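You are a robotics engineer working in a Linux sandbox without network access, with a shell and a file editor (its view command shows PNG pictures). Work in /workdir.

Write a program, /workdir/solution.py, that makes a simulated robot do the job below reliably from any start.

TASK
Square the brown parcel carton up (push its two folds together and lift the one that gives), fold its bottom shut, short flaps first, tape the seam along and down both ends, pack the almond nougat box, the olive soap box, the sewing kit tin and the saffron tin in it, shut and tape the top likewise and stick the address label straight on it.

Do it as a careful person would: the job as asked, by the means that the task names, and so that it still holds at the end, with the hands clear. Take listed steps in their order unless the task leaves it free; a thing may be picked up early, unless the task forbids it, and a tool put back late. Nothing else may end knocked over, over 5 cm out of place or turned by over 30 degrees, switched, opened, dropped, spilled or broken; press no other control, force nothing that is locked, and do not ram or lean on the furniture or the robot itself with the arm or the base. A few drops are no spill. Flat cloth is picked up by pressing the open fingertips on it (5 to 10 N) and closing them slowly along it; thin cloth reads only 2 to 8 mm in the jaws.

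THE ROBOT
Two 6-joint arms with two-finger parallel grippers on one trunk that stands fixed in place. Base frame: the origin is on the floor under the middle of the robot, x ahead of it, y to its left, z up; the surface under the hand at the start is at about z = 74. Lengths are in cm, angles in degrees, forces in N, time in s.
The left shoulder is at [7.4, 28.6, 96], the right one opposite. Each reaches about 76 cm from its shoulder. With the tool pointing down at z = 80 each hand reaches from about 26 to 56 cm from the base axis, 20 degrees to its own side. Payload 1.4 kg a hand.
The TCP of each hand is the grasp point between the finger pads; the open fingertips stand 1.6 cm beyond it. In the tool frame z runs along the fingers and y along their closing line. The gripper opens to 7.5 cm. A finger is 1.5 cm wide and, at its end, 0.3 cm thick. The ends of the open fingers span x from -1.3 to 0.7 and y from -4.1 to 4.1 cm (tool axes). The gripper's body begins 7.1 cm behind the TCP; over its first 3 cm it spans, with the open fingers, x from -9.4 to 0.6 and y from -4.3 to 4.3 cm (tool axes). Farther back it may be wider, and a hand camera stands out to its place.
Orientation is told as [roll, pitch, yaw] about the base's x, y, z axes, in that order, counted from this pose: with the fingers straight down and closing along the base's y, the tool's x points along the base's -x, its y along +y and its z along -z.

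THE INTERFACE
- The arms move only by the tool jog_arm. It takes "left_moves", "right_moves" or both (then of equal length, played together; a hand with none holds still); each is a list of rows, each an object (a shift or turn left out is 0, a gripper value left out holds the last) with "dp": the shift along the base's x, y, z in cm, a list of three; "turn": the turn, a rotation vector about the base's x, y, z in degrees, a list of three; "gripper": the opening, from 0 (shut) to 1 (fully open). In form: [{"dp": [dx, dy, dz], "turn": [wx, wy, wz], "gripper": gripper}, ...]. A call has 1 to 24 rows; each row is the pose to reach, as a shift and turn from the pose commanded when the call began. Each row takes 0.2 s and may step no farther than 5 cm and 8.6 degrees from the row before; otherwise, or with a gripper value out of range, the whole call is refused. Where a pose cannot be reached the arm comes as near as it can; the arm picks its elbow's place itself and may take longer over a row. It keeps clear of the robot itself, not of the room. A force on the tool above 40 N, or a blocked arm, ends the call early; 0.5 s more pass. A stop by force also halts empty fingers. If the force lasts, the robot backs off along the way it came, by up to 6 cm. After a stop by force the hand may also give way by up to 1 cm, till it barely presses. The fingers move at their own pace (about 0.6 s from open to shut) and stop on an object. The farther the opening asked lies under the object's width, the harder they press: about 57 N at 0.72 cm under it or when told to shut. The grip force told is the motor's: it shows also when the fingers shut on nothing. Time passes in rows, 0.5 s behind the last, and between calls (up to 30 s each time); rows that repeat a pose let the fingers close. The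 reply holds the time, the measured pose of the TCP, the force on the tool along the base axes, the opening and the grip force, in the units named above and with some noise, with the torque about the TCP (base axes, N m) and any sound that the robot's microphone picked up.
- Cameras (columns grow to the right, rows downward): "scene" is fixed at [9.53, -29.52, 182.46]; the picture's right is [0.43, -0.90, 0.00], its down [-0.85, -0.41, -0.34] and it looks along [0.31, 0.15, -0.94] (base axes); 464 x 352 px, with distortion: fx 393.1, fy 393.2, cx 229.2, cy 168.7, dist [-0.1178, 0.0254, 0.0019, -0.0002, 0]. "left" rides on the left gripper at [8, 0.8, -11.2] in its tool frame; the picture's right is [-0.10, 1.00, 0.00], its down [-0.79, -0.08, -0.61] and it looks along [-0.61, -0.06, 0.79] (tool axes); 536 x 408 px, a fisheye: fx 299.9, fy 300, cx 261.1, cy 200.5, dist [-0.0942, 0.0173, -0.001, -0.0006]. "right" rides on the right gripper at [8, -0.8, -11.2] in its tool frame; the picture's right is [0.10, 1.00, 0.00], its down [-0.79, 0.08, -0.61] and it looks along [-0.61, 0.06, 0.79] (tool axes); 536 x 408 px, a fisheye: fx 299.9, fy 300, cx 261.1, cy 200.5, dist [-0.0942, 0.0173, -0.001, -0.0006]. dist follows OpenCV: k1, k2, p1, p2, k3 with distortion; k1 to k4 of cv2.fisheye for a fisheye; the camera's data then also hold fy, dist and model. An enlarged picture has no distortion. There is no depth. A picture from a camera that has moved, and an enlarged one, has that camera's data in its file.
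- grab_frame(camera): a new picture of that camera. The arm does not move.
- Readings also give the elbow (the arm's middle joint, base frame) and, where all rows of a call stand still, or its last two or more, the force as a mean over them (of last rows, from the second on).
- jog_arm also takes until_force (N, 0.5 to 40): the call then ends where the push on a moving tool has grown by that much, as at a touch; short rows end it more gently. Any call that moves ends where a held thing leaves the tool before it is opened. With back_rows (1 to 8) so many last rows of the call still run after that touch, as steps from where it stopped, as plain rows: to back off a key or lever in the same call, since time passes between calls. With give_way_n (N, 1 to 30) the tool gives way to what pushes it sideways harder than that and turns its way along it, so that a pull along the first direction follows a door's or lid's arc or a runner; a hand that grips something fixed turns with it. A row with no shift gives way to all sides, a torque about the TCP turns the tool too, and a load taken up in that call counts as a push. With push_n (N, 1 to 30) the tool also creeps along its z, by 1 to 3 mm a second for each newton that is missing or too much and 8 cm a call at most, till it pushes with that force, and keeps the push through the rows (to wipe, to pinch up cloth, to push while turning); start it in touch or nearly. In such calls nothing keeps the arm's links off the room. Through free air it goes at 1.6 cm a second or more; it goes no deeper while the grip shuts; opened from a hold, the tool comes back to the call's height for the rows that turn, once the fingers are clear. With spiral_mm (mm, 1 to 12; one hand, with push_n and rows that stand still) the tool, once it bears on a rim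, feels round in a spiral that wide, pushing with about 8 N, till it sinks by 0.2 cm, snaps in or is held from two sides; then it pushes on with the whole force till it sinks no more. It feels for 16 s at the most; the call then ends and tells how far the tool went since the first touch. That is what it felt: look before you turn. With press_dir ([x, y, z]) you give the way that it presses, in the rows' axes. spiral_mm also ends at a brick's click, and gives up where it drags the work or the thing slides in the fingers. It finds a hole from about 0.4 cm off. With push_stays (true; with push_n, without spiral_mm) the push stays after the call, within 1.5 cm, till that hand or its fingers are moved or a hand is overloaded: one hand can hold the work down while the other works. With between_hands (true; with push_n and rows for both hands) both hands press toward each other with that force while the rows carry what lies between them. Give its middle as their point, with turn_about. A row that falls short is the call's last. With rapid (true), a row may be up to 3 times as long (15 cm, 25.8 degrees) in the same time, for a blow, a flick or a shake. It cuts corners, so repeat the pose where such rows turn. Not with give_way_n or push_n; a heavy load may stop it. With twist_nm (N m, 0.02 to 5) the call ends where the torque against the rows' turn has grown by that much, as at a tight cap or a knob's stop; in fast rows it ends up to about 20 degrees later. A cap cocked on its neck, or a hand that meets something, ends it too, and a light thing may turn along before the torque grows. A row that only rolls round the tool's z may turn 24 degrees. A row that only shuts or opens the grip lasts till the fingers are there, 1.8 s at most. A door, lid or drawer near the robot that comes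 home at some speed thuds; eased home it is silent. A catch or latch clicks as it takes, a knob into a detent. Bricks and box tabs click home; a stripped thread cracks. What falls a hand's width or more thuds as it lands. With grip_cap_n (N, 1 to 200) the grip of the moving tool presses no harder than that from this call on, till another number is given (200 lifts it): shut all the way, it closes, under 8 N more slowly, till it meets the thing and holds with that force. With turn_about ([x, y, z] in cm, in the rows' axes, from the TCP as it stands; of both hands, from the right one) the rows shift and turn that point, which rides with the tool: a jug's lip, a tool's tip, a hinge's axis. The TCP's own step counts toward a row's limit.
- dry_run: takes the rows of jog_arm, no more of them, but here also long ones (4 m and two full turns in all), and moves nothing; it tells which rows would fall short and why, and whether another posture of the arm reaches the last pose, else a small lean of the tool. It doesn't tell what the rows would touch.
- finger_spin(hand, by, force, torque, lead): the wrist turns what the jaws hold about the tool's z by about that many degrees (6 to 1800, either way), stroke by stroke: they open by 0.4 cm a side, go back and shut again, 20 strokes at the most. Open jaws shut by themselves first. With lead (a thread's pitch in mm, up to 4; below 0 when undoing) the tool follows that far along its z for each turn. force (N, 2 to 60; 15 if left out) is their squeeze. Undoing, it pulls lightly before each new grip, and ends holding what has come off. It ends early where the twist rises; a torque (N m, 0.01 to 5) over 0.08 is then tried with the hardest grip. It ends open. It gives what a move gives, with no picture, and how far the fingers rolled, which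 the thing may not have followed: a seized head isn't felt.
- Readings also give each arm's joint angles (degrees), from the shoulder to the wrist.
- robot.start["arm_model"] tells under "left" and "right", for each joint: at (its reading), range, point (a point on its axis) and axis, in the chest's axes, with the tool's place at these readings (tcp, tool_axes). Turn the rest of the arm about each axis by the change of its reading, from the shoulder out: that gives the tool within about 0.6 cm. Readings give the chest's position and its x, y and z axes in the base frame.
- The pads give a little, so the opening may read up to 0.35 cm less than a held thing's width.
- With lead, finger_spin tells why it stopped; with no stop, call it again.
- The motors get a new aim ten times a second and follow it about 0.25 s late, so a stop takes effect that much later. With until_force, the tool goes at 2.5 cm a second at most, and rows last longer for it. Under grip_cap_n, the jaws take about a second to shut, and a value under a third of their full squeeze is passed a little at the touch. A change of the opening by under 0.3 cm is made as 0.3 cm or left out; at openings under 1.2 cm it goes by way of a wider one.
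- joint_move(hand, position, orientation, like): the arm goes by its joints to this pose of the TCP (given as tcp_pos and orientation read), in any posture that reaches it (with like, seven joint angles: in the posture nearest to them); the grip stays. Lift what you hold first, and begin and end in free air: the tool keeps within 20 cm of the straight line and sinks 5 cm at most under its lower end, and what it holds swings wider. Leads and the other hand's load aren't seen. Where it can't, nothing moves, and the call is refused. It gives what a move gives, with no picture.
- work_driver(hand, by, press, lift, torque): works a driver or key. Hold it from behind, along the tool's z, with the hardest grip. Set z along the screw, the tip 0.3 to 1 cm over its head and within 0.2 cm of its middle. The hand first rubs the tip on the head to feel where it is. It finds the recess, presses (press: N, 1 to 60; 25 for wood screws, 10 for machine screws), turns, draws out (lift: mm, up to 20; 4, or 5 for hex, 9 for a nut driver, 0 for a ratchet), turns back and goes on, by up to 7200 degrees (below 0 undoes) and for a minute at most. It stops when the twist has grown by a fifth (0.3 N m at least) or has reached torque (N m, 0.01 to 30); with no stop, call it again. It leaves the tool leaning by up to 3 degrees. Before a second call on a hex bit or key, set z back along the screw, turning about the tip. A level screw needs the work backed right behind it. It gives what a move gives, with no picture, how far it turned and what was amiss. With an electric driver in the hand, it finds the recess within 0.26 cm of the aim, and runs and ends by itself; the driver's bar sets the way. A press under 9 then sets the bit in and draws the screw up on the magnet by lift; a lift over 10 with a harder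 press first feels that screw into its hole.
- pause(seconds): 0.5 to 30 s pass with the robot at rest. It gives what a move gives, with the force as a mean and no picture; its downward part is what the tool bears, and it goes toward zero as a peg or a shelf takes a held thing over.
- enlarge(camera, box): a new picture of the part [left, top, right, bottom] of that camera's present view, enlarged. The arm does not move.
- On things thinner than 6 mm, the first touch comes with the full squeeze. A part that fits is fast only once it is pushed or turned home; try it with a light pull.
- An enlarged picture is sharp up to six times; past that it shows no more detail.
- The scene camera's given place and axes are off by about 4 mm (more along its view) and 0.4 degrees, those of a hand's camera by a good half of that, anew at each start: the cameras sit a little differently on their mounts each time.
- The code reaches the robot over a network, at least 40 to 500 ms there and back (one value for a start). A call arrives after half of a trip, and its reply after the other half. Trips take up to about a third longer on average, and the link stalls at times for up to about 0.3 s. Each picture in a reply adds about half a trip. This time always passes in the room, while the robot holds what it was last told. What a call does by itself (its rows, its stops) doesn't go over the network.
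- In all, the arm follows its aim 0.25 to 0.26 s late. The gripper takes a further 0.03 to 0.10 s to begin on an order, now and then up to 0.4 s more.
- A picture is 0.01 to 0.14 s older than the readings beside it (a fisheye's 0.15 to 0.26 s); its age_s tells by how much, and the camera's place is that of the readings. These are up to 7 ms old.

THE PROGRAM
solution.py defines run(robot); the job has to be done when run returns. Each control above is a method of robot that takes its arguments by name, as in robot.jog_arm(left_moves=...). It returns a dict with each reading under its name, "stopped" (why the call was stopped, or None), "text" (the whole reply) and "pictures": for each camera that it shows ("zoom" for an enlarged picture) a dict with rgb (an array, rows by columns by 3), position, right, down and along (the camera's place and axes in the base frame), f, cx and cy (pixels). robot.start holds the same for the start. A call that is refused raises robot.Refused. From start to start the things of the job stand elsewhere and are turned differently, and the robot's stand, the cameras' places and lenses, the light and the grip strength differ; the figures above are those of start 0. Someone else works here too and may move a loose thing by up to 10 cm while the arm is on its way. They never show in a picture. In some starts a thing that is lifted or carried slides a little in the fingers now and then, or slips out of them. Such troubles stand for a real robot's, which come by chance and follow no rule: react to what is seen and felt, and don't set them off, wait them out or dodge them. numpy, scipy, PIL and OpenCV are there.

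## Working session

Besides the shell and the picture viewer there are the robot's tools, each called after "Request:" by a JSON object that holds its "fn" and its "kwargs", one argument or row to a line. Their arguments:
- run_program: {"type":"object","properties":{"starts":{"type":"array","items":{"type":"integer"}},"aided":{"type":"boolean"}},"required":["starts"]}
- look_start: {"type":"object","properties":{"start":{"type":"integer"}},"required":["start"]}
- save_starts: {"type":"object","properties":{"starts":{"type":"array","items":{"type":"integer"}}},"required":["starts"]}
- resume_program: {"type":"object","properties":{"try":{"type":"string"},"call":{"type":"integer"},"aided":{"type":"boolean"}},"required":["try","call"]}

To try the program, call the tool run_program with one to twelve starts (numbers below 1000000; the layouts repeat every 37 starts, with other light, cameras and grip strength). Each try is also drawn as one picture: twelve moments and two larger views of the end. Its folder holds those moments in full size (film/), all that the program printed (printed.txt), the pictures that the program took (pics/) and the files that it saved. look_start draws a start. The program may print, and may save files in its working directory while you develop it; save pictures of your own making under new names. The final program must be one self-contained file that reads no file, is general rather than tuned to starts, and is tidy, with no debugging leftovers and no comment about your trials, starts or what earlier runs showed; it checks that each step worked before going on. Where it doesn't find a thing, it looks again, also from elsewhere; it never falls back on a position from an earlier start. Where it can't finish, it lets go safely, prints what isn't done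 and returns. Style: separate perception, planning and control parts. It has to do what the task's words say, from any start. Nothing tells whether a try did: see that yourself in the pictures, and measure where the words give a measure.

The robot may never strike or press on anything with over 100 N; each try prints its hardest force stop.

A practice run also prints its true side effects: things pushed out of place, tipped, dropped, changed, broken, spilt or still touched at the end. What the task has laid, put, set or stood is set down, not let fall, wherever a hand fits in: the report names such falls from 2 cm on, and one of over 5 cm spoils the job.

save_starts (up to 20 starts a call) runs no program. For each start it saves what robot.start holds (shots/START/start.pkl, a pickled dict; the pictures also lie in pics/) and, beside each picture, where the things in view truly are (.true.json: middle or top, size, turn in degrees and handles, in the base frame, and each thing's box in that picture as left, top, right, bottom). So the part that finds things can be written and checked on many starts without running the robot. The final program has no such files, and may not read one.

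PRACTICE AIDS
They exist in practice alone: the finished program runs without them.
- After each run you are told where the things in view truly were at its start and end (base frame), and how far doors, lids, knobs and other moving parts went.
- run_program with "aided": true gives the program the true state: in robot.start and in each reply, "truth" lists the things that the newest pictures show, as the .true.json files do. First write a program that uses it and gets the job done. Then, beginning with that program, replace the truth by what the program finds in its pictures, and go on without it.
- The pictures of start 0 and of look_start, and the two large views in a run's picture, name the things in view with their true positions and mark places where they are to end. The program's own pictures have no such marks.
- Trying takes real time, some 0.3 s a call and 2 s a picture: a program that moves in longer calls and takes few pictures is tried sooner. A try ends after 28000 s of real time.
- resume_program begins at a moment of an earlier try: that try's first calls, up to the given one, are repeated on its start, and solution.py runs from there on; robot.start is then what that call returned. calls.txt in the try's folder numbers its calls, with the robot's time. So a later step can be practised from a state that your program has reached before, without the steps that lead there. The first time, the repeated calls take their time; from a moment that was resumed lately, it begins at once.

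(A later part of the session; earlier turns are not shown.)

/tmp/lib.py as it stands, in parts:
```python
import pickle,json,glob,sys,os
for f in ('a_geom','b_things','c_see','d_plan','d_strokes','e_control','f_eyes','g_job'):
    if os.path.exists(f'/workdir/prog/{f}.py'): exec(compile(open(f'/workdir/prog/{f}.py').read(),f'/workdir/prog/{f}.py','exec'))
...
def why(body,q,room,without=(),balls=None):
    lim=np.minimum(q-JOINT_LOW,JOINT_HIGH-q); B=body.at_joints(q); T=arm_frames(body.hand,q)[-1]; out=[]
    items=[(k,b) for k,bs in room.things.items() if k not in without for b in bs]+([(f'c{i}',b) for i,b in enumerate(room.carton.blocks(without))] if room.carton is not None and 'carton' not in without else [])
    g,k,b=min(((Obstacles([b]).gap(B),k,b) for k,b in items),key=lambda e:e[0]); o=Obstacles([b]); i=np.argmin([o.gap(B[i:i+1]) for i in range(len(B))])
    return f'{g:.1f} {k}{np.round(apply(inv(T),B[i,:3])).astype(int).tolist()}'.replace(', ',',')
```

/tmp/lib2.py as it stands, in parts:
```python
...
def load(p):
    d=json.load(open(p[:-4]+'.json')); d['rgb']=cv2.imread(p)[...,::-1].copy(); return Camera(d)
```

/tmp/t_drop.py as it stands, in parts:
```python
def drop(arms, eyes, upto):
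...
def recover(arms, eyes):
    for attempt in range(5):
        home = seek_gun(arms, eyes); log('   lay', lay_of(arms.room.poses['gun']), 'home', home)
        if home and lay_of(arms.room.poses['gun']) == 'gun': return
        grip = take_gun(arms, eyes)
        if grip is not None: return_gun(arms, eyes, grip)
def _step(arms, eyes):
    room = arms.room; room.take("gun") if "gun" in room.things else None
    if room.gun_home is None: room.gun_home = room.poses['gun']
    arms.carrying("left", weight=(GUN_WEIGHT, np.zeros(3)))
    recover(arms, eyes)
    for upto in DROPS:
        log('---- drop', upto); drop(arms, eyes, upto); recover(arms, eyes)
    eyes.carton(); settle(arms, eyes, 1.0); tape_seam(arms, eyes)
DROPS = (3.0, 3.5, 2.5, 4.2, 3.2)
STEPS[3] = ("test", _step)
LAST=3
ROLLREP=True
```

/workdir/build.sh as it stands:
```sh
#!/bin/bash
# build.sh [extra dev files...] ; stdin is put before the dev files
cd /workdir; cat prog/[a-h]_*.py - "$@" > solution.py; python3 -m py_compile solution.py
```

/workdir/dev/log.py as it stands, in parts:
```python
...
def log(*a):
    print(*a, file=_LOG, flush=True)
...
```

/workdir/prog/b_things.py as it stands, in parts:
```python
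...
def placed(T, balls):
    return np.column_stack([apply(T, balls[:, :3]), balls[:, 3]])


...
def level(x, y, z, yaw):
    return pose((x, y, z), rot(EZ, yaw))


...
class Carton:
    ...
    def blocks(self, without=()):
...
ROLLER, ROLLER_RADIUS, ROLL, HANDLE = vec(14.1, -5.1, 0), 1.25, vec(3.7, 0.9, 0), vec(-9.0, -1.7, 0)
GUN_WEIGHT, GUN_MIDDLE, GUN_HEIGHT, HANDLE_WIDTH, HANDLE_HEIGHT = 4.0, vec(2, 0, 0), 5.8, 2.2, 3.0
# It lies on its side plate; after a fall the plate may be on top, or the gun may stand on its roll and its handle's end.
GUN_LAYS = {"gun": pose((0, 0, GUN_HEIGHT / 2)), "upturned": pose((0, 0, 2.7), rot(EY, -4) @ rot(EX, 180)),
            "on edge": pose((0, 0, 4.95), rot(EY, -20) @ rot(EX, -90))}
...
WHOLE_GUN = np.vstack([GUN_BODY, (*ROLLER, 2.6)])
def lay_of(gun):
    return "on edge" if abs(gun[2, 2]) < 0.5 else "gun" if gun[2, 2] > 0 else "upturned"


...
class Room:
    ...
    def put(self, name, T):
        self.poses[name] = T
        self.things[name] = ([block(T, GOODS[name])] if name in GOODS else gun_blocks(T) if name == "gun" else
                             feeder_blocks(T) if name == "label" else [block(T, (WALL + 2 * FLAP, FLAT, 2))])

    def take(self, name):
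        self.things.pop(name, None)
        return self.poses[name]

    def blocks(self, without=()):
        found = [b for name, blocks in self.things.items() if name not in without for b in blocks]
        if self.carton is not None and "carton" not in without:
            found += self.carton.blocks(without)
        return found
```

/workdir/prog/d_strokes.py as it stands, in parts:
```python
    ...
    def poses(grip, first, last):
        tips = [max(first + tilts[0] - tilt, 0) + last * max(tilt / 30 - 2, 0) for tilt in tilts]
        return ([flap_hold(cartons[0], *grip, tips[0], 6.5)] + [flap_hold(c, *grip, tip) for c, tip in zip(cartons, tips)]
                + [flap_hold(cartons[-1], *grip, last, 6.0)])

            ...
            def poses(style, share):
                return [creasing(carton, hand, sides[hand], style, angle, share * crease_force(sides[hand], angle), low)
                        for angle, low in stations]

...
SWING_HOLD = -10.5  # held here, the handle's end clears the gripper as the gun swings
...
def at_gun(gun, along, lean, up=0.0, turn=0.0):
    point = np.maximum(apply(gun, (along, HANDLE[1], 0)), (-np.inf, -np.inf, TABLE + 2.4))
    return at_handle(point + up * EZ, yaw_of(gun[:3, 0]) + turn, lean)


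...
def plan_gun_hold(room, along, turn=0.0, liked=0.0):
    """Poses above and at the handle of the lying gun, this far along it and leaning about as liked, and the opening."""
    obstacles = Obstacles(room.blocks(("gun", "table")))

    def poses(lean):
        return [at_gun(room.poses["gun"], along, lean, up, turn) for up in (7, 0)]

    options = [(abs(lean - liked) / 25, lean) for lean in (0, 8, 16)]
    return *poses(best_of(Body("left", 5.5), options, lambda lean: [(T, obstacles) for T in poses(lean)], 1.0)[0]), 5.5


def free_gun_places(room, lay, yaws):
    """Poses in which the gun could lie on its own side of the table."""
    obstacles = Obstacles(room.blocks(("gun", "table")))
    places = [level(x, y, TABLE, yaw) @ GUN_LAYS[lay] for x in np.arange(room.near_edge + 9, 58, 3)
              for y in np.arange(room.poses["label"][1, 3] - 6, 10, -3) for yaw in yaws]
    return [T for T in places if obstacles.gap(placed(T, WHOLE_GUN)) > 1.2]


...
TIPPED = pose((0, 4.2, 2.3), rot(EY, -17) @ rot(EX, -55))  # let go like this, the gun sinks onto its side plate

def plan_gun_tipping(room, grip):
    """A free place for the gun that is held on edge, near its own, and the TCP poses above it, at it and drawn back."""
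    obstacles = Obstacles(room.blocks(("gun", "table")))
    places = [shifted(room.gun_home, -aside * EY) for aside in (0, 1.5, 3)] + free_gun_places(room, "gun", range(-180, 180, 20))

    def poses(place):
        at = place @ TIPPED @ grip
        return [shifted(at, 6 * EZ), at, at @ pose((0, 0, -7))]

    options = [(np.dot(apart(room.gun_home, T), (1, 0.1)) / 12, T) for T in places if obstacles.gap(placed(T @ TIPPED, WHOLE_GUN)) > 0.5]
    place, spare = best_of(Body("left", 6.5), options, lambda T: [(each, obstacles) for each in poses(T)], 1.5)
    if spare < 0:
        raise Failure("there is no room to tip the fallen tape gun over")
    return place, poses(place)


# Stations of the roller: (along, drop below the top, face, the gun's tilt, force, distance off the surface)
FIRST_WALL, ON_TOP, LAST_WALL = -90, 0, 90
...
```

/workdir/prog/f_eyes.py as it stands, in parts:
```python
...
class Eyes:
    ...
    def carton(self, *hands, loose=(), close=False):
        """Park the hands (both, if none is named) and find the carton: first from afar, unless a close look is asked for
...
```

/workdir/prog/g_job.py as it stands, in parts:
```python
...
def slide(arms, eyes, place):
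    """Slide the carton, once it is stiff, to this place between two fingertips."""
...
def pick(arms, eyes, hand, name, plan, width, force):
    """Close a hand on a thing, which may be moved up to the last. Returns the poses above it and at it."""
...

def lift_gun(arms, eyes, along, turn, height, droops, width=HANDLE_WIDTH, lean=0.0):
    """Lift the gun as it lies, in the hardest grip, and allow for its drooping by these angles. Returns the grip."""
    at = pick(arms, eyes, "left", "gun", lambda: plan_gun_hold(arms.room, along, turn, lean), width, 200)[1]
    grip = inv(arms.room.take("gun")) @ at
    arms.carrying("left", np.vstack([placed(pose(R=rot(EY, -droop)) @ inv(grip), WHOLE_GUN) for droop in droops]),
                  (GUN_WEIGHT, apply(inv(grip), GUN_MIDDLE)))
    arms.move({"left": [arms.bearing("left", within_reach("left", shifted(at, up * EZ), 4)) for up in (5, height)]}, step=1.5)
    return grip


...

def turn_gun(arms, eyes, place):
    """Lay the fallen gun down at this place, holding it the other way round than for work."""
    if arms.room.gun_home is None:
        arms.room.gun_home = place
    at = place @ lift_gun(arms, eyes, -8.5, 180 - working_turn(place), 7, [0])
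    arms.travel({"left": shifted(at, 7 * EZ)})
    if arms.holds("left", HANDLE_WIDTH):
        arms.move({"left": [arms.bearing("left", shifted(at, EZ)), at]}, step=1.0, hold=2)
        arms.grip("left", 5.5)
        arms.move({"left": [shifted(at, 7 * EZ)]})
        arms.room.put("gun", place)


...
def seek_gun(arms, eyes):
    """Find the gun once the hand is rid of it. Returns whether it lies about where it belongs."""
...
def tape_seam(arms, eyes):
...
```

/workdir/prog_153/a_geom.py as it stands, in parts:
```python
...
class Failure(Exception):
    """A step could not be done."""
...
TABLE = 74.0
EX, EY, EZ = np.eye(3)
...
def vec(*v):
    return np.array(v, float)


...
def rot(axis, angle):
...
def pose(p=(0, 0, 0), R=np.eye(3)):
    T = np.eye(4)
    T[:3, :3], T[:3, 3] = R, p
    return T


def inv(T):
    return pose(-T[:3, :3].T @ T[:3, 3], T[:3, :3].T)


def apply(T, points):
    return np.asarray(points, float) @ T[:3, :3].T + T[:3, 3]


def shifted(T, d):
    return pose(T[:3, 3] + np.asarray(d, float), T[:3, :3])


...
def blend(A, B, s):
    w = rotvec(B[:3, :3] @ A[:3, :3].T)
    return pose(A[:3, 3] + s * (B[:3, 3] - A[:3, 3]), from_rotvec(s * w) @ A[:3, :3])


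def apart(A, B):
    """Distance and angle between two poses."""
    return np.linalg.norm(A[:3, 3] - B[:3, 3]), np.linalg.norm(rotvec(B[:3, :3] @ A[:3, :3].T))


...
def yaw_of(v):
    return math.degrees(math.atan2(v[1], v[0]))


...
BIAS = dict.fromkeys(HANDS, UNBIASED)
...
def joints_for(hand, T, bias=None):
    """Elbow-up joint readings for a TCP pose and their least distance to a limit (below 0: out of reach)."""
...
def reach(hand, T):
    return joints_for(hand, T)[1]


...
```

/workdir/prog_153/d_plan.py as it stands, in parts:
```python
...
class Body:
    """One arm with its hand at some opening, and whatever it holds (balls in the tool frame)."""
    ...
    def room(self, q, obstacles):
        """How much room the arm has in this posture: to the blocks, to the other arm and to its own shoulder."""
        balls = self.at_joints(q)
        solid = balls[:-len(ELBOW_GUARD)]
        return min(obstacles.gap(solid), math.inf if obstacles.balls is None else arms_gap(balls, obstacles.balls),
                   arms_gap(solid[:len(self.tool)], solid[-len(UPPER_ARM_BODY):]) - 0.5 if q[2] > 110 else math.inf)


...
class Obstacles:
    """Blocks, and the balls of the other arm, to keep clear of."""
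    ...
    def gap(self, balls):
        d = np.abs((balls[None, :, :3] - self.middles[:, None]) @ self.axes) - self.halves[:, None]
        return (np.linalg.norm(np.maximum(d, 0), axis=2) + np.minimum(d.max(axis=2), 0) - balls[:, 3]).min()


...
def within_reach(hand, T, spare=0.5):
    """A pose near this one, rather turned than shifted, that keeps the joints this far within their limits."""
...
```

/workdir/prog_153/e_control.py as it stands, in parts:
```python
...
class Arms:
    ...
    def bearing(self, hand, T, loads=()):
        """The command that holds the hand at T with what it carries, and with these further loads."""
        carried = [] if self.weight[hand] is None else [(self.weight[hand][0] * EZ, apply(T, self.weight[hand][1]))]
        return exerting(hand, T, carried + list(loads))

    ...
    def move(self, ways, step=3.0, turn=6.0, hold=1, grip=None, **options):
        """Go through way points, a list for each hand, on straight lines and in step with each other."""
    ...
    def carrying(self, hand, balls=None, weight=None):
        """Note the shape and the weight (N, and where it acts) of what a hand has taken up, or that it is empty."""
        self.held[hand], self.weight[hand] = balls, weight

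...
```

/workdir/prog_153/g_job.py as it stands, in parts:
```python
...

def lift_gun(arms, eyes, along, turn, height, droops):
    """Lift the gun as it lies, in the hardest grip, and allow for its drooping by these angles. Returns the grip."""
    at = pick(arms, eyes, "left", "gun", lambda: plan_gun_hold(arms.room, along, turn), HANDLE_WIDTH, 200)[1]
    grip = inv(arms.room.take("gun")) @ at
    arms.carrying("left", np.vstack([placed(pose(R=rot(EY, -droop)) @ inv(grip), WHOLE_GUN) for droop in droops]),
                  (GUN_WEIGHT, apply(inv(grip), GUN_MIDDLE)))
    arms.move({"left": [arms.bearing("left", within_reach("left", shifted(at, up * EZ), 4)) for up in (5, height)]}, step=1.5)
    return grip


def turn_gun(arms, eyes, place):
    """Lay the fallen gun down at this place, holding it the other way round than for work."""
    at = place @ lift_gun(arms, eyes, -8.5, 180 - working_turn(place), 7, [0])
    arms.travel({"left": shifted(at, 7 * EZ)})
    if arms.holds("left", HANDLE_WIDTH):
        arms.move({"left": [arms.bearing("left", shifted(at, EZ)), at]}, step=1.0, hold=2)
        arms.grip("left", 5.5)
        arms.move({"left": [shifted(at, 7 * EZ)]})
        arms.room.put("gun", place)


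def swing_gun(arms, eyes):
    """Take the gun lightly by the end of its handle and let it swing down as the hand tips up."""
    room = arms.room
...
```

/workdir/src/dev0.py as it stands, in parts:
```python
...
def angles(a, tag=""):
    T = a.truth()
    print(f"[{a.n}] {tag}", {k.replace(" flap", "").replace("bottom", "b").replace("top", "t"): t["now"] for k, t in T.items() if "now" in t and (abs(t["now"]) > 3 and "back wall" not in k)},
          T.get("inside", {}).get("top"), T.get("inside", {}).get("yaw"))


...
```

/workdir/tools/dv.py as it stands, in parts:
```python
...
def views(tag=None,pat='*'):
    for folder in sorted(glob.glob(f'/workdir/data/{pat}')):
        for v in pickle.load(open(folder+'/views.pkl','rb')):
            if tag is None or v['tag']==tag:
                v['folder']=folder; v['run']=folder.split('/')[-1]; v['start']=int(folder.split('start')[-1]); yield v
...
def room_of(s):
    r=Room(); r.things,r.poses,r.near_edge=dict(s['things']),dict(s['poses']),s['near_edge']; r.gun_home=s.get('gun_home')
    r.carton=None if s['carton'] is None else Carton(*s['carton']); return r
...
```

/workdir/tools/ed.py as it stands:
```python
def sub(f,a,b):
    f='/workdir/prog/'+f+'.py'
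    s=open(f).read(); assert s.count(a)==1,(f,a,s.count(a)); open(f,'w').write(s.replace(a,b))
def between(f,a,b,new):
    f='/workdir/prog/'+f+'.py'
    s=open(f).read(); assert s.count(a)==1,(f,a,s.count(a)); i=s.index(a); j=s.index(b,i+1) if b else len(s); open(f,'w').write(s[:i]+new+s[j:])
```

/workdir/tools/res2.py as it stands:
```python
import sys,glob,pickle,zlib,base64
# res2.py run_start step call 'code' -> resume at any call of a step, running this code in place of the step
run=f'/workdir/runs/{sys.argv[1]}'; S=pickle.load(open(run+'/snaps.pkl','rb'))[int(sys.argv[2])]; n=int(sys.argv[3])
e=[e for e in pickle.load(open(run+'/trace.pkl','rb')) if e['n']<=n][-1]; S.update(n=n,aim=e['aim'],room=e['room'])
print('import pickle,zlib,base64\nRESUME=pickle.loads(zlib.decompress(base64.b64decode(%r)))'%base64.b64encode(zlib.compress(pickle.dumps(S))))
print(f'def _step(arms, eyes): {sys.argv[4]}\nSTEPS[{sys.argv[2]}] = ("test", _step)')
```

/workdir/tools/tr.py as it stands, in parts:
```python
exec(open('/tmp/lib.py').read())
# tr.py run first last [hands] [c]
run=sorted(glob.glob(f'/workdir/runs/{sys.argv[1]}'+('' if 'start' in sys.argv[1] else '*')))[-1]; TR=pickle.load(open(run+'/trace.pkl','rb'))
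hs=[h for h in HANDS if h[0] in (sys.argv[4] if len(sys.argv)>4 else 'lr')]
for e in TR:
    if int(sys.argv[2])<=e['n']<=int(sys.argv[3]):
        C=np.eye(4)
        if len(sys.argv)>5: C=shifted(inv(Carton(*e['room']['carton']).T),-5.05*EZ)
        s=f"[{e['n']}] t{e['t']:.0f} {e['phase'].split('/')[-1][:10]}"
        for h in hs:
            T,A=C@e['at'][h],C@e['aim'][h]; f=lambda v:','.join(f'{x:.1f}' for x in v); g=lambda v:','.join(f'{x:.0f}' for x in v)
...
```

```bash
cd /workdir; export OMP_NUM_THREADS=1 OPENBLAS_NUM_THREADS=1; sed -n '/drop 2.5/,$p' runs/157_start28/log.txt | cut -c1-150;  python3 tools/tr.py 157_start28 323 350 l 2>&1 | cut -c1-130; python3 tools/tr.py 157_start28 273 283 l | cut -c1-130
```

```text
---- drop 2.5
  [315] close_look gun [52.7, 26.9] 0 err [0.0, -0.2, 0.0] -1
  [317] close_look gun [52.9, 27.0] -0 err [0.2, -0.1, 0.0] -1
  [322] find gun [38.9, 25.2] 25 err [0.2, -0.1, 0.5] 3
   lay on edge home False
  [324] close_look gun [37.7, 24.6] 20 err [-1.0, -0.7, 0.5] -2
  [326] close_look gun [38.5, 24.9] 20 err [-0.2, -0.4, 0.5] -2
  [336] find gun [59.2, 30.3] -32 no truth
   lay gun home False
  [338] close_look gun [58.7, 30.6] -32 err [-0.0, 0.2, 0.0] -0
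  [340] close_look gun [58.7, 30.7] -32 err [-0.0, 0.3, 0.0] -0
  [343] close_look gun [58.6, 30.3] -33 err [-0.1, -0.1, 0.0] -1
  [345] close_look gun [58.7, 30.7] -32 err [-0.0, 0.3, 0.0] 0
  [348] close_look gun [58.6, 30.6] -32 err [-0.1, 0.2, 0.0] -0
  [350] close_look gun [58.5, 30.7] -33 err [-0.2, 0.3, 0.0] -1
  [353] close_look gun [58.6, 30.6] -33 err [-0.1, 0.2, 0.0] -1
  [355] close_look gun [58.6, 30.5] -33 err [-0.1, 0.1, 0.0] -1
  [358] close_look gun [58.5, 30.6] -32 err [-0.2, 0.2, 0.0] -0
  [360] close_look gun [58.5, 30.7] -32 err [-0.2, 0.3, 0.0] -0
FAILED 361 Failure('the gun does not come into the hand') pick:2568 < swing_gun:2625 < take_gun:2653 < recover:3042 < _step:3050 < run:3235
[323] t928 travel | l tip 32.9,22.6,83.9 cmd 33.1,22.5,83.7 z(0.2,0.1,-1.0) F -0,1,1 o5.49
[325] t933 pick | l tip 31.7,22.5,76.8 cmd 31.7,22.4,76.7 z(0.3,0.1,-1.0) F -0,0,1 o5.49
[327] t935 pick | l tip 31.7,22.5,76.7 cmd 31.7,22.4,76.7 z(0.3,0.1,-1.0) F -2,-1,1 o3.38
[328] t938 lift_gun | l tip 31.8,22.6,82.6 cmd 33.5,22.3,83.6 z(0.3,0.1,-1.0) F -1,-0,-4 o3.35
[329] t943 travel | l tip 49.9,33.2,84.4 cmd 51.6,34.3,85.6 z(0.5,0.3,-0.8) F -1,-2,-2 o3.35
[330] t944 true_up | l tip 50.7,33.6,84.1 cmd 51.6,34.3,85.6 z(0.5,0.3,-0.8) F -2,-3,1 o3.35
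[331] t947 tip_gun | l tip 52.8,34.6,81.6 cmd 49.4,34.3,77.3 z(0.6,0.4,-0.7) F -6,-7,15 o3.35
[332] t949 tip_gun | l tip 51.3,34.9,79.1 cmd 49.4,34.3,77.3 z(0.6,0.4,-0.7) F -3,-3,8 o6.57
[333] t951 tip_gun | l tip 45.2,33.4,81.5 cmd 45.9,32.0,82.9 z(0.5,0.4,-0.8) F 5,-1,-1 o6.54
[334] t955 travel | l tip 24.2,30.3,105.2 cmd 25.1,29.0,106.8 z(0.4,0.0,-0.9) F 1,-1,-1 o6.54
[335] t956 true_up | l tip 24.9,29.1,106.7 cmd 25.1,29.0,106.8 z(0.5,-0.0,-0.9) F 0,1,-0 o6.54
[337] t963 travel | l tip 49.7,34.1,82.7 cmd 49.8,34.1,82.4 z(0.1,-0.1,-1.0) F -3,-0,0 o5.46
[339] t968 pick | l tip 49.3,34.2,76.6 cmd 49.3,34.5,75.4 z(0.1,-0.1,-1.0) F -1,-1,4 o5.42
[341] t970 pick | l tip 49.4,34.3,82.2 cmd 49.3,34.5,82.4 z(0.1,-0.1,-1.0) F -0,-0,-0 o5.46
[342] t971 travel | l tip 49.1,34.7,82.6 cmd 49.2,34.7,82.3 z(0.0,-0.0,-1.0) F -3,1,-0 o5.46
[344] t976 pick | l tip 49.0,34.4,76.8 cmd 49.1,34.5,75.3 z(-0.0,-0.0,-1.0) F -2,-2,3 o5.42
[346] t978 pick | l tip 49.0,34.3,82.2 cmd 49.1,34.5,82.3 z(-0.0,-0.0,-1.0) F -1,-0,-1 o5.46
[347] t979 travel | l tip 49.0,34.5,82.3 cmd 49.1,34.7,82.3 z(-0.0,-0.0,-1.0) F 2,-1,-0 o5.46
[349] t984 pick | l tip 49.0,34.3,76.7 cmd 49.1,34.6,75.3 z(0.0,-0.0,-1.0) F -2,-1,4 o5.42
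[273] t802 travel | l tip 36.8,26.9,83.9 cmd 37.0,26.5,83.7 z(0.3,-0.0,-1.0) F -1,0,1 o5.49
[275] t807 pick | l tip 36.5,27.0,76.8 cmd 36.5,26.8,76.7 z(0.3,-0.1,-1.0) F 0,1,1 o5.49
[277] t810 pick | l tip 36.5,27.0,76.8 cmd 36.5,26.8,76.7 z(0.3,-0.1,-1.0) F -1,0,2 o3.38
[278] t812 lift_gun | l tip 36.0,27.0,82.4 cmd 38.5,26.5,83.9 z(0.2,-0.1,-1.0) F 0,1,-4 o3.38
[279] t814 travel | l tip 49.1,34.4,83.2 cmd 51.6,34.3,85.6 z(0.5,0.3,-0.8) F 0,-0,-4 o3.38
[280] t818 tip_gun | l tip 48.7,34.7,77.7 cmd 49.4,34.3,77.3 z(0.5,0.3,-0.8) F -0,-0,4 o3.38
[281] t820 tip_gun | l tip 48.6,34.6,77.6 cmd 49.4,34.3,77.3 z(0.5,0.3,-0.8) F 0,-0,0 o6.48
[282] t822 tip_gun | l tip 46.0,32.3,82.7 cmd 45.9,32.0,82.9 z(0.5,0.3,-0.8) F 1,1,-1 o6.48
[283] t826 travel | l tip 25.0,29.1,106.5 cmd 25.1,29.0,106.8 z(0.5,0.0,-0.9) F 0,-1,-1 o6.48
```

View /workdir/runs/157_start28/film.png

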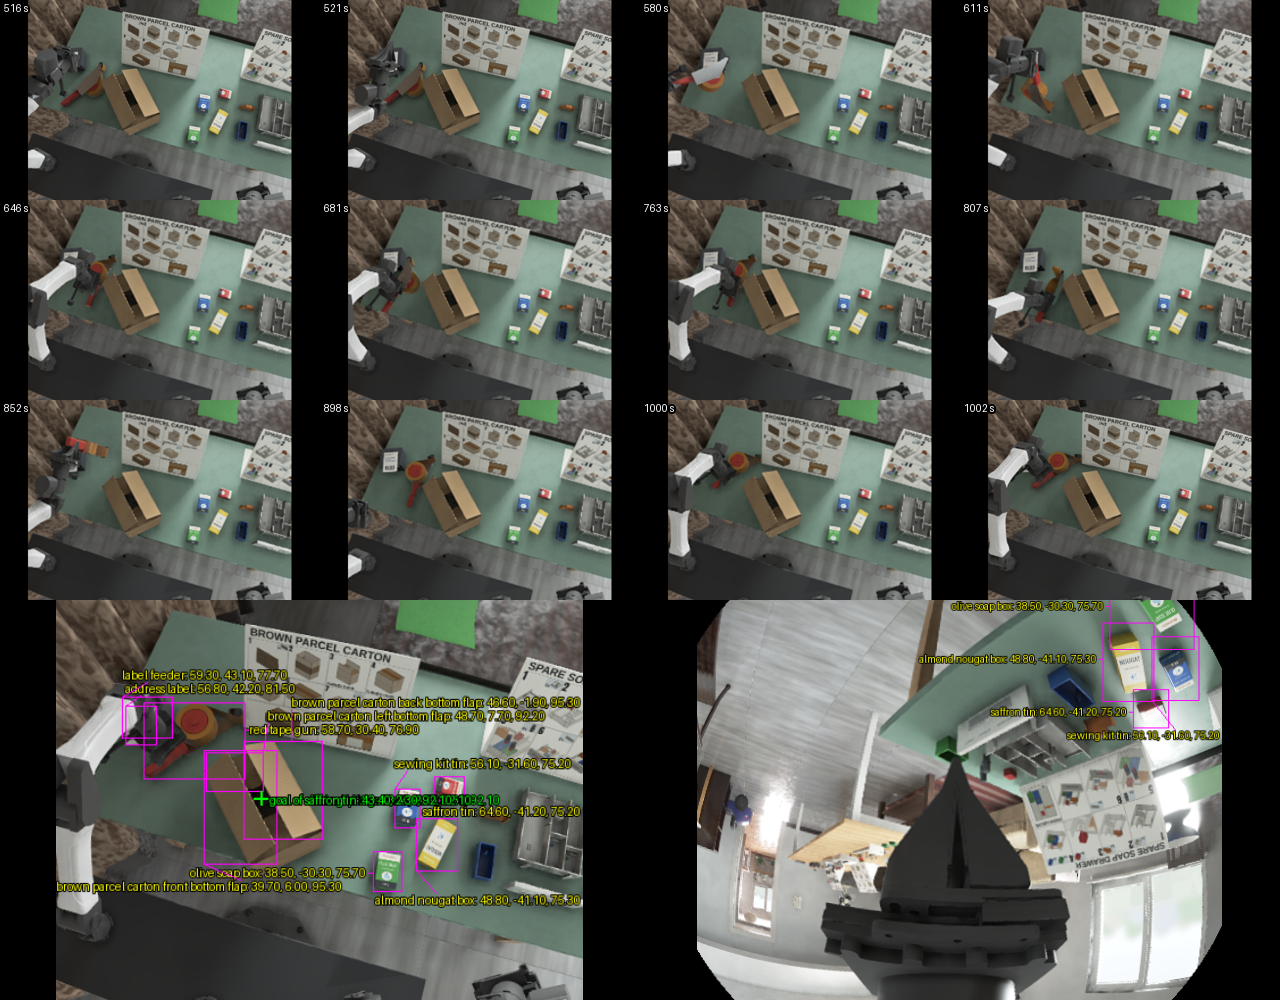

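```bash
cd /workdir; export OMP_NUM_THREADS=1 OPENBLAS_NUM_THREADS=1; sed -n '/^def finger_balls/,/^class Body/p' prog/d_plan.py | head -30; cat > /tmp/r4.py <<'EOF'
exec(open('/workdir/tools/dv.py').read())
tr=pickle.load(open('/workdir/runs/157_start28/trace.pkl','rb'))
S=pickle.load(open('/workdir/runs/149_start28/snaps.pkl','rb'))[3]; BIAS.update(S['bias'])
for n in (279,280,329,330,331,332,339,344):
    e=[e for e in tr if e['n']==n][0]; room=room_of(e['room'])
    for held in (None,e['held']['left']):
        b=Body('left',e['opening']['left'],held); q=joints_for('left',e['at']['left'])[0]
        print(n,held is not None,why(b,q,room,('gun','table')), end=' | ')
    print()
print(room.poses['label'], room.things['label'])
EOF
python3 /tmp/r4.py
```

```text
def finger_balls(opening, tips):
    return np.array([(x, side * (opening / 2 + thick), z, 0.1) for z, back, thick in FINGER[0 if tips else 2:]
                     for x in (0.6, back / 2, back) for side in (-1, 1)])


class Body:
279 False 5.2 c0[-8,-3,-9] | 279 True 2.7 label[-9,1,4] | 
280 False 5.2 c11[-12,1,-15] | 280 True 2.0 label[-9,1,4] | 
329 False 4.3 c0[-8,-3,-9] | 329 True 4.3 c0[-8,-3,-9] | 
330 False 4.7 c0[-8,-3,-9] | 330 True 4.6 label[-9,1,4] | 
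331 False 2.6 label[-1,2,2] | 331 True 2.6 label[-1,2,2] | 
332 False 2.2 label[-1,3,2] | 332 True 1.9 label[-7,1,2] | 
339 False 1.4 label[-4,5,-4] | 339 False 1.4 label[-4,5,-4] | 
344 False 1.0 label[-4,5,-4] | 344 False 1.0 label[-4,5,-4] | 
[[ 0.94 -0.35  0.   57.3 ]
 [ 0.35  0.94  0.   41.95]
 [ 0.    0.    1.   81.5 ]
 [ 0.    0.    0.    1.  ]] [(array([[ 0.94, -0.35,  0.  , 59.83],
       [ 0.35,  0.94,  0.  , 42.88],
       [ 0.  ,  0.  ,  1.  , 77.65],
       [ 0.  ,  0.  ,  0.  ,  1.  ]]), array([5.9 , 6.  , 3.75]))]
```

```bash
cd /workdir; export OMP_NUM_THREADS=1 OPENBLAS_NUM_THREADS=1; cat > /tmp/e6.py <<'EOF'
exec(open('/workdir/tools/ed.py').read())
sub('b_things','5.8, 2.2, 3.0','5.8, 2.2, 3.4')
between('d_strokes','def plan_gun_tipping','# Stations of the roller','''def plan_gun_tipping(room, grip, turn):
    """A free place near by for the gun that is held on edge, and the TCP poses on the way there, at it and drawn back."""
    gun, obstacles = room.poses["gun"], Obstacles(room.blocks(("gun", "table")))

    def poses(place):
        at = place @ TIPPED @ grip
        return [shifted(blend(gun @ grip, at, 0.5), 1.5 * EZ), at, at @ pose((0, 0, -7))]

    def cost(place):
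        gaps = [obstacles.gap(placed(T, WHOLE_GUN)) for T in (place, place @ TIPPED, blend(gun, place @ TIPPED, 0.5))]
        return np.dot(apart(gun, place @ TIPPED), (1, 0.1)) / 10 + np.maximum(vec(3.5, 2.5, 1) - gaps, 0).sum()

    options = [(cost(T), T) for T in free_gun_places(room, "gun", yaw_of(gun[:3, 0]) + np.arange(-60, 61, 15))]
    place, spare = best_of(Body("left", 6.5), options, lambda T: [
        (each, obstacles) for each in poses(T)[1:] + [at_gun(T, SWING_HOLD, 0, 0, turn)]], 2.2)
    if spare < 0:
        raise Failure("there is no room to tip the fallen tape gun over")
    return place, poses(place)


''')
sub('d_strokes','''    options = [(abs(lean - liked) / 25, lean) for lean in (0, 8, 16)]
    return *poses(best_of(Body("left", 5.5), options, lambda lean: [(T, obstacles) for T in poses(lean)], 1.0)[0]), 5.5
''','''    options, ample = [(abs(lean - liked) / 25, lean) for lean in range(0, 33, 8)], 2.2 if room.gun_fell else 1.0
    lean, spare = best_of(Body("left", 5.5), options, lambda lean: [(T, obstacles) for T in poses(lean)], ample)
    return *poses(lean), 4.4 if room.gun_fell and spare < ample and lay_of(room.poses["gun"]) != "on edge" else 5.5
''')
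between('g_job','def lift_gun','def turn_gun','''def lift_gun(arms, eyes, along, turn, height, droops):
    """Lift the gun as it lies, in the hardest grip, and allow for its drooping by these angles. Returns the grip."""
    at = pick(arms, eyes, "left", "gun", lambda: plan_gun_hold(arms.room, along, turn), HANDLE_WIDTH, 200)[1]
    grip = inv(arms.room.take("gun")) @ at
    arms.carrying("left", np.vstack([placed(pose(R=rot(EY, -droop)) @ inv(grip), WHOLE_GUN) for droop in droops]),
                  (GUN_WEIGHT, apply(inv(grip), GUN_MIDDLE)))
    arms.move({"left": [arms.bearing("left", within_reach("left", shifted(at, up * EZ), 4)) for up in (5, height)]}, step=1.5)
    return grip


def tip_gun(arms, eyes):
    """Slide the gun that has come to stand on edge to a free place and tip it over onto its side plate."""
    room = arms.room
    turn = 180 * (reach("left", at_gun(room.poses["gun"], -7, 0)) < 0)
    at = pick(arms, eyes, "left", "gun", lambda: plan_gun_hold(room, -7, turn, 0 if turn else 16), HANDLE_HEIGHT, 200)[1]
    place, (*way, back) = plan_gun_tipping(room, inv(room.take("gun")) @ at, turn)
    arms.move({"left": way}, step=1.0, turn=4.0, hold=2)
    arms.grip("left", 6.5)
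    arms.move({"left": [back]}, step=1.0)
    room.put("gun", place)


''')
EOF
python3 /tmp/e6.py; cat > /tmp/r5.py <<'EOF'
exec(open('/workdir/tools/dv.py').read())
import time
SP=[]; _b=best_of
def best_of(*a,**k):
    r=_b(*a,**k); SP.append(r); return r
cases=[('157_start28',273,(43.3,25.2,-12)),('157_start28',323,(38.5,24.9,20)),('153_start3',174,(49.2,41.3,-34)),('153_start71',405,(30.8,27,-7)),('157_start28',323,(40,35,150)),('157_start28',323,(45,30,-80))]
for run,n,p in cases:
    tr=pickle.load(open(f'/workdir/runs/{run}/trace.pkl','rb')); S=pickle.load(open(f'/workdir/runs/{run}/snaps.pkl','rb')); BIAS.update(S[max(S)]['bias'])
    room=room_of([e for e in tr if e['n']<=n][-1]['room']); room.gun_fell=True
    room.put('gun',level(*p[:2],TABLE,p[2])@GUN_LAYS['on edge']); t=time.time()
    turn = 180 * (reach("left", at_gun(room.poses["gun"], -7, 0)) < 0)
    above,at,o=plan_gun_hold(room,-7,turn,0 if turn else 16); print(run,p,'turn',turn,'lean',SP[-1],'label',room.poses['label'][:2,3],'carton',room.carton.place)
    try: place,w=plan_gun_tipping(room,inv(room.take('gun'))@at,turn); print('   ',place[:2,3],round(yaw_of(place[:3,0])),round(SP[-1][1],1),[round(float(reach('left',T))) for T in w],round(time.time()-t,1))
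    except Failure as e: print('   ',e)
tr=pickle.load(open(f'/workdir/runs/157_start28/trace.pkl','rb')); room=room_of([e for e in tr if e['n']<=339][-1]['room']); room.gun_fell=True
print(plan_gun_hold(room,SWING_HOLD)[2],SP[-1])
EOF
python3 /tmp/r5.py
```

```text
157_start28 (43.3, 25.2, -12) turn 0 lean (16, np.float64(5.916245055672516)) label [57.3  41.95] carton [ 44.35   2.75 -46.75  90.  ]
    [42.7  29.95] -12 4.1 [38, 38, 40] 0.3
157_start28 (38.5, 24.9, 20) turn 0 lean (16, np.float64(2.6711253087574276)) label [57.3  41.95] carton [ 44.35   2.75 -46.75  90.  ]
    [39.7  29.95] 5 2.2 [37, 40, 41] 0.2
153_start3 (49.2, 41.3, -34) turn 0 lean (16, np.float64(3.1679611285667733)) label [57.6 49.6] carton [ 43.7    3.7  -49.45  90.  ]
    [45.7 37.6] -49 4.1 [54, 38, 31] 0.3
153_start71 (30.8, 27, -7) turn 0 lean (0, np.float64(0.10663268212532895)) label [34.2  41.57] carton [ 39.05   6.15 -45.1   90.  ]
    [49.   29.57] 8 0.6 [48, 26, 10] 0.3
157_start28 (40, 35, 150) turn 180 lean (0, np.float64(3.8505512450194908)) label [57.3  41.95] carton [ 44.35   2.75 -46.75  90.  ]
    [39.7  29.95] 165 2.3 [26, 29, 14] 0.2
157_start28 (45, 30, -80) turn 0 lean (16, np.float64(2.0502565146932064)) label [57.3  41.95] carton [ 44.35   2.75 -46.75  90.  ]
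    [39.7  32.95] -20 3.4 [39, 25, 25] 0.2
4.4 (24, np.float64(1.8874137501564447))
```

```bash
cd /workdir; export OMP_NUM_THREADS=1 OPENBLAS_NUM_THREADS=1; python3 - <<'EOF'
s=open('/tmp/t_drop.py').read()
a=s.index('    for upto in DROPS'); b=s.index('DROPS = (')
s=s[:a]+'''    for upto in DROPS:
        log('---- drop', upto); drop(arms, eyes, upto)
        if upto != DROPS[-1]: recover(arms, eyes)
    seek_gun(arms, eyes); log('   lay', lay_of(arms.room.poses['gun'])); eyes.carton(); slide(arms, eyes, vec(39.5, 5, -46, 90))
    global settle
    settle = lambda *a: None
    tape_seam(arms, eyes)
'''+s[b:].replace('(3.0, 3.5, 2.5, 4.2, 3.2)','(3.5, 2.5)')
open('/tmp/t_drop.py','w').write(s)
EOF
(python3 tools/res2.py 149_start28 3 165 pass; cat /tmp/t_drop.py) | ./build.sh dev/log.py
```

```text
(no output)
```

Request:
{"fn": "resume_program", "kwargs": {
  "try": "149_start28",
  "call": 165,
  "aided": true
}}

```text
start 28: the program ran to its end; ended at 883 s after 150 calls; force stops 0; side effects: none; picture: runs/158_start28/film.png
truly, at the start (base frame, cm): almond nougat box middle [48.8, -41.1, 75.3], turned 76.0 degrees; brown parcel carton inside top [41.5, 2.6, 82.8], turned -87.0 degrees; olive soap box middle [38.5, -30.3, 75.7], turned -84.0 degrees; sewing kit tin middle [56.1, -31.6, 75.2], turned -85.0 degrees; saffron tin middle [64.6, -41.2, 75.2], turned 179.0 degrees; address label middle [56.8, 42.1, 81.5], turned -70.0 degrees; brown parcel carton left bottom flap middle [36.8, 5.8, 74.9], turned to 0.0 degrees (shut 90.0, open 0.0); brown parcel carton front bottom flap middle [36.6, 2.3, 74.2], turned to 0.0 degrees (shut 90.0, open 0.0); drawer front panel middle [43.3, -70.0, 77.6], turned -90.0 degrees;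 brown parcel carton left wall middle [45.8, 6.4, 74.9], turned to 2.0 degrees (shut 90.0, open 0.0); softener insert middle [47.5, -53.6, 75.9], turned -87.0 degrees; brown parcel carton left top flap middle [54.8, 6.9, 74.9], turned to 0.0 degrees (shut 90.0, open 0.0); brown parcel carton back bottom flap middle [37.6, -14.7, 75.2], turned to 0.0 degrees (shut 90.0, open 0.0); brown parcel carton front top flap middle [55.4, 3.4, 74.2], turned to 0.0 degrees (shut 90.0, open 0.0); liquid detergent gate middle [60.0, -54.0, 76.8], turned -85.0 degrees; brown parcel carton back wall middle [47.0, -14.1, 75.2], turned to 178.0 degrees (shut 90.0, open 0.0)
truly, at the end (base frame, cm): brown parcel carton middle [33.4, 11.2, 87.6], turned -137.0 degrees; almond nougat box middle [48.8, -41.1, 75.3], turned 76.0 degrees; brown parcel carton inside top [39.4, 4.8, 92.1], turned -137.0 degrees; olive soap box middle [38.5, -30.3, 75.7], turned -84.0 degrees; sewing kit tin middle [56.1, -31.6, 75.2], turned -85.0 degrees; saffron tin middle [64.6, -41.2, 75.2], turned 179.0 degrees; address label middle [56.8, 42.1, 81.5], turned -70.0 degrees; red tape gun middle [37.2, 24.3, 78.1], turned 2.0 degrees; brown parcel carton front top flap middle [33.5, 11.2, 78.3], turned to 0.3 degrees (shut 90.0, open 0.0); brown parcel carton front bottom flap middle [35.8, 8.7, 95.3], turned to 53.1 degrees (shut 90.0, open 0.0); brown parcel carton left wall middle [48.4, 13.3, 87.6], turned to 91.4 degrees (shut 90.0, open 0.0); brown parcel carton left bottom flap middle [45.4, 10.3, 92.2], turned to 91.6 degrees (shut 90.0, open 0.0); brown parcel carton left top flap middle [48.4, 13.3, 78.7], turned to -0.0 degrees (shut 90.0, open 0.0); brown parcel carton right bottom flap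 middle [33.7, -0.3, 91.6], turned to 99.0 degrees (shut 90.0, open 0.0); brown parcel carton right wall middle [30.7, -3.4, 87.6], turned to 91.4 degrees (shut 90.0, open 0.0); brown parcel carton right top flap middle [30.6, -3.3, 78.7], turned to -0.0 degrees (shut 90.0, open 0.0)
truly, parts that move: brown parcel carton left bottom flap turns from 90 (shut) to 0 (open) degrees: 0 at the start, 0 to 91.6 on the way, 91.6 at the end; brown parcel carton front bottom flap turns from 90 (shut) to 0 (open) degrees: 0 at the start, 0 to 53.1 on the way, 53.1 at the end; brown parcel carton left wall turns from 90 (shut) to 0 (open) degrees: 2 at the start, 2 to 91.5 on the way, 91.4 at the end; brown parcel carton left top flap turns from 90 (shut) to 0 (open) degrees: 0 at the start, 0 to 0 on the way, -0 at the end; brown parcel carton back bottom flap turns from 90 (shut) to 0 (open) degrees: 0 at the start, 0 to 53.2 on the way, 53.2 at the end; brown parcel carton front top flap turns from 90 (shut) to 0 (open) degrees: 0 at the start, 0 to 0.3 on the way, 0.3 at the end; brown parcel carton back wall turns from 90 (shut) to 0 (open) degrees: 178 at the start, 88.5 to 178 on the way, 88.5 at the end; brown parcel carton right bottom flap turns from 90 (shut) to 0 (open) degrees: 99 at the start, 99 to 99 on the way, 99 at the end
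FAILED test Failure('the gun does not come into the hand')
```

```bash
cd /workdir; sed -n '/drop 3.5/,$p' runs/158_start28/log.txt | grep -v close_look | cut -c1-190
```

```text
---- drop 3.5
  [219] find gun [43.9, 33.1] -13 err [0.5, 0.0, 0.2] 1
   lay upturned home False
  [231] find gun [43.0, 30.3] -47 err [0.6, -0.1, 0.2] 0
   lay upturned home False
  [244] gun_grip [-10.1, -1.3, 0.2] -8.1 true [-9.6, -1.6, -0.2] -4.5 roller err [-1.5, 0.3, -1.3]
  [252] gun_grip [-11.0, -1.3, 0.2] 36.1 true [-11.1, -1.4, -0.5] 38.5 roller err [-1.6, 0.0, 0.7]
  [260] find gun [53.1, 26.4] 1 no truth
   lay gun home True
---- drop 2.5
  [269] find gun [36.7, 23.8] 8 err [-0.5, -0.5, 0.9] 6
   lay on edge
  [270] carton _step [44.4, 2.8, -47.0, 90.0] moved [0.0, 0.0, -0.3] err [0.2, -0.1, 0.8] corner 88/87.7 tilt 90 dz -0.1 {'near': 53, 'left': 92, 'right': 99, 'far': 53} 
  [277] carton _step [39.8, 4.8, -47.5, 90.0] moved [0.2, -0.2, -1.5] err [0.2, -0.2, -1.3] corner 92/91.4 tilt 90 dz -0.0 {'near': 53, 'left': 92, 'right': 99, 'far': 53} 
FAILED 314 Failure('the gun does not come into the hand') pick:2573 < tip_gun:2605 < take_gun:2648 < tape_seam:2848 < _step:3059 < run:3243
```

```bash
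cd /workdir; export OMP_NUM_THREADS=1 OPENBLAS_NUM_THREADS=1; sed -n '/drop 2.5/,$p' runs/158_start28/log.txt | cut -c1-110;  python3 tools/tr.py 158_start28 278 314 l 2>&1 | cut -c1-130; ls runs/158_start28/pics | tail -30 | tr '\n' ' '
```

```text
---- drop 2.5
  [262] close_look gun [52.6, 26.6] 1 err [0.0, -0.1, 0.0] 0
  [264] close_look gun [52.8, 26.8] 1 err [0.2, 0.2, 0.0] 0
  [269] find gun [36.7, 23.8] 8 err [-0.5, -0.5, 0.9] 6
   lay on edge
  [270] carton _step [44.4, 2.8, -47.0, 90.0] moved [0.0, 0.0, -0.3] err [0.2, -0.1, 0.8] corner 88/87.7 tilt 
  [277] carton _step [39.8, 4.8, -47.5, 90.0] moved [0.2, -0.2, -1.5] err [0.2, -0.2, -1.3] corner 92/91.4 til
  [279] close_look gun [35.5, 23.6] -0 err [-1.7, -0.7, 0.9] -2
  [281] close_look gun [35.6, 23.9] -1 err [-1.6, -0.4, 0.9] -3
  [283] close_look gun [36.6, 23.6] -4 err [-0.6, -0.7, 0.9] -6
  [288] close_look gun [35.8, 24.0] -2 err [-1.4, -0.3, 0.9] -4
  [290] close_look gun [34.9, 23.5] -6 err [-2.3, -0.8, 0.9] -8
  [295] close_look gun [35.9, 23.9] -3 err [-1.3, -0.4, 0.9] -4
  [297] close_look gun [36.9, 23.9] -1 err [-0.3, -0.4, 0.9] -3
  [302] close_look gun [35.7, 24.0] -1 err [-1.5, -0.3, 0.9] -3
  [304] close_look gun [35.0, 23.7] -3 err [-2.2, -0.6, 0.9] -4
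  [309] close_look gun [35.6, 23.7] -3 err [-1.6, -0.6, 0.9] -4
  [311] close_look gun [36.5, 23.5] -5 err [-0.7, -0.8, 0.9] -7
FAILED 314 Failure('the gun does not come into the hand') pick:2573 < tip_gun:2605 < take_gun:2648 < tape_seam
[278] t821 travel | l tip 30.0,23.0,83.8 cmd 30.1,22.9,83.6 z(0.1,0.0,-1.0) F -3,2,1 o5.46
[280] t823 travel | l tip 28.7,23.7,83.6 cmd 28.9,23.6,83.6 z(0.1,0.0,-1.0) F 3,0,0 o5.46
[282] t828 pick | l tip 28.9,24.1,76.8 cmd 28.9,24.0,76.6 z(0.1,0.0,-1.0) F -0,-0,0 o5.46
[284] t830 pick | l tip 28.8,24.1,76.6 cmd 28.9,24.0,76.6 z(0.1,-0.0,-1.0) F 0,-0,0 o0.0
[285] t832 pick | l tip 28.8,24.1,76.6 cmd 28.9,24.0,76.6 z(0.1,-0.0,-1.0) F 1,-1,0 o5.55
[286] t834 pick | l tip 28.7,24.2,83.4 cmd 28.9,24.0,83.6 z(0.1,0.0,-1.0) F -2,0,-0 o5.55
[287] t835 travel | l tip 29.9,24.2,83.6 cmd 30.0,24.0,83.6 z(0.1,-0.0,-1.0) F -2,-0,1 o5.55
[289] t840 pick | l tip 29.1,24.4,76.8 cmd 29.2,24.2,76.6 z(0.1,-0.0,-1.0) F 0,-1,1 o5.55
[291] t843 pick | l tip 29.0,24.5,76.7 cmd 29.2,24.2,76.6 z(0.1,-0.0,-1.0) F -1,-0,0 o0.0
[292] t844 pick | l tip 29.1,24.5,76.7 cmd 29.2,24.2,76.6 z(0.1,-0.0,-1.0) F 1,0,1 o5.55
[293] t846 pick | l tip 28.8,24.5,83.4 cmd 29.2,24.2,83.6 z(0.1,-0.0,-1.0) F -1,0,-0 o5.55
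[294] t847 travel | l tip 28.3,24.4,83.6 cmd 28.3,24.2,83.6 z(0.1,-0.0,-1.0) F 1,0,-0 o5.55
[296] t852 pick | l tip 29.2,24.3,76.7 cmd 29.2,24.2,76.6 z(0.1,-0.0,-1.0) F 0,0,0 o5.55
[298] t855 pick | l tip 28.9,24.4,76.6 cmd 29.2,24.2,76.6 z(0.1,-0.0,-1.0) F -1,-1,1 o0.0
[299] t856 pick | l tip 29.0,24.4,76.6 cmd 29.2,24.2,76.6 z(0.1,-0.0,-1.0) F -0,-1,-0 o5.52
[300] t858 pick | l tip 28.9,24.4,83.3 cmd 29.2,24.2,83.6 z(0.1,-0.0,-1.0) F 1,-0,-1 o5.52
[301] t859 travel | l tip 30.1,24.1,83.6 cmd 30.3,24.0,83.6 z(0.1,-0.0,-1.0) F -2,0,1 o5.52
[303] t864 pick | l tip 29.0,24.3,76.8 cmd 29.1,24.1,76.6 z(0.1,-0.0,-1.0) F 1,1,1 o5.52
[305] t867 pick | l tip 29.0,24.3,76.7 cmd 29.1,24.1,76.6 z(0.1,0.0,-1.0) F -0,0,0 o0.0
[306] t869 pick | l tip 28.9,24.3,76.6 cmd 29.1,24.1,76.6 z(0.1,0.0,-1.0) F -1,-1,0 o5.49
[307] t870 pick | l tip 28.7,24.4,83.4 cmd 29.1,24.1,83.6 z(0.1,0.0,-1.0) F 0,1,-2 o5.49
[308] t872 travel | l tip 28.3,24.2,83.5 cmd 28.3,24.0,83.6 z(0.1,0.0,-1.0) F 2,-0,1 o5.49
[310] t876 pick | l tip 28.9,24.1,76.7 cmd 28.9,24.0,76.6 z(0.1,-0.0,-1.0) F -0,-1,-0 o5.49
[312] t880 pick | l tip 28.7,24.2,76.6 cmd 28.9,24.0,76.6 z(0.1,-0.0,-1.0) F -0,-0,-1 o0.0
[313] t881 pick | l tip 28.7,24.2,76.6 cmd 28.9,24.0,76.6 z(0.1,-0.0,-1.0) F -0,-0,1 o5.52
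[314] t883 pick | l tip 28.7,24.2,83.4 cmd 28.9,24.0,83.6 z(0.1,-0.0,-1.0) F -1,-1,-1 o5.52
312_left.json 312_left.png 317_zoom.json 317_zoom.png 318_zoom.json 318_zoom.png 326_zoom.json 326_zoom.png 328_left.json 328_left.png 330_left.json 330_left.png 332_left.json 332_left.png 337_left.json 337_left.png 339_left.json 339_left.png 344_left.json 344_left.png 347_left.json 347_left.png 352_left.json 352_left.png 354_left.json 354_left.png 359_left.json 359_left.png 361_left.json 361_left.png 
```

```bash
cd /workdir; python3 -c "
from PIL import Image
fs=['317_zoom','330_left','332_left','361_left']
im=Image.new('RGB',(1072,816))
for k,f in enumerate(fs): im.paste(Image.open(f'runs/158_start28/pics/{f}.png').resize((536,408)),(536*(k%2),408*(k//2)))
im.save('v/m.png')"; python3 - <<'EOF'
import pickle
V=pickle.load(open('/workdir/runs/158_start28/views.pkl','rb'))
print(V[-1]['truth'].get('red tape gun'))
EOF
```

```text
{'name': 'red tape gun', 'centre': [37.2, 24.3, 78.1], 'size': [30.7, 12.5, 5.8], 'yaw': 2.0, 'tilt': 90, 'foot_top_z': [64.3, 91.9], 'handles': [[28.5, 23.9, 74.3]]}
```

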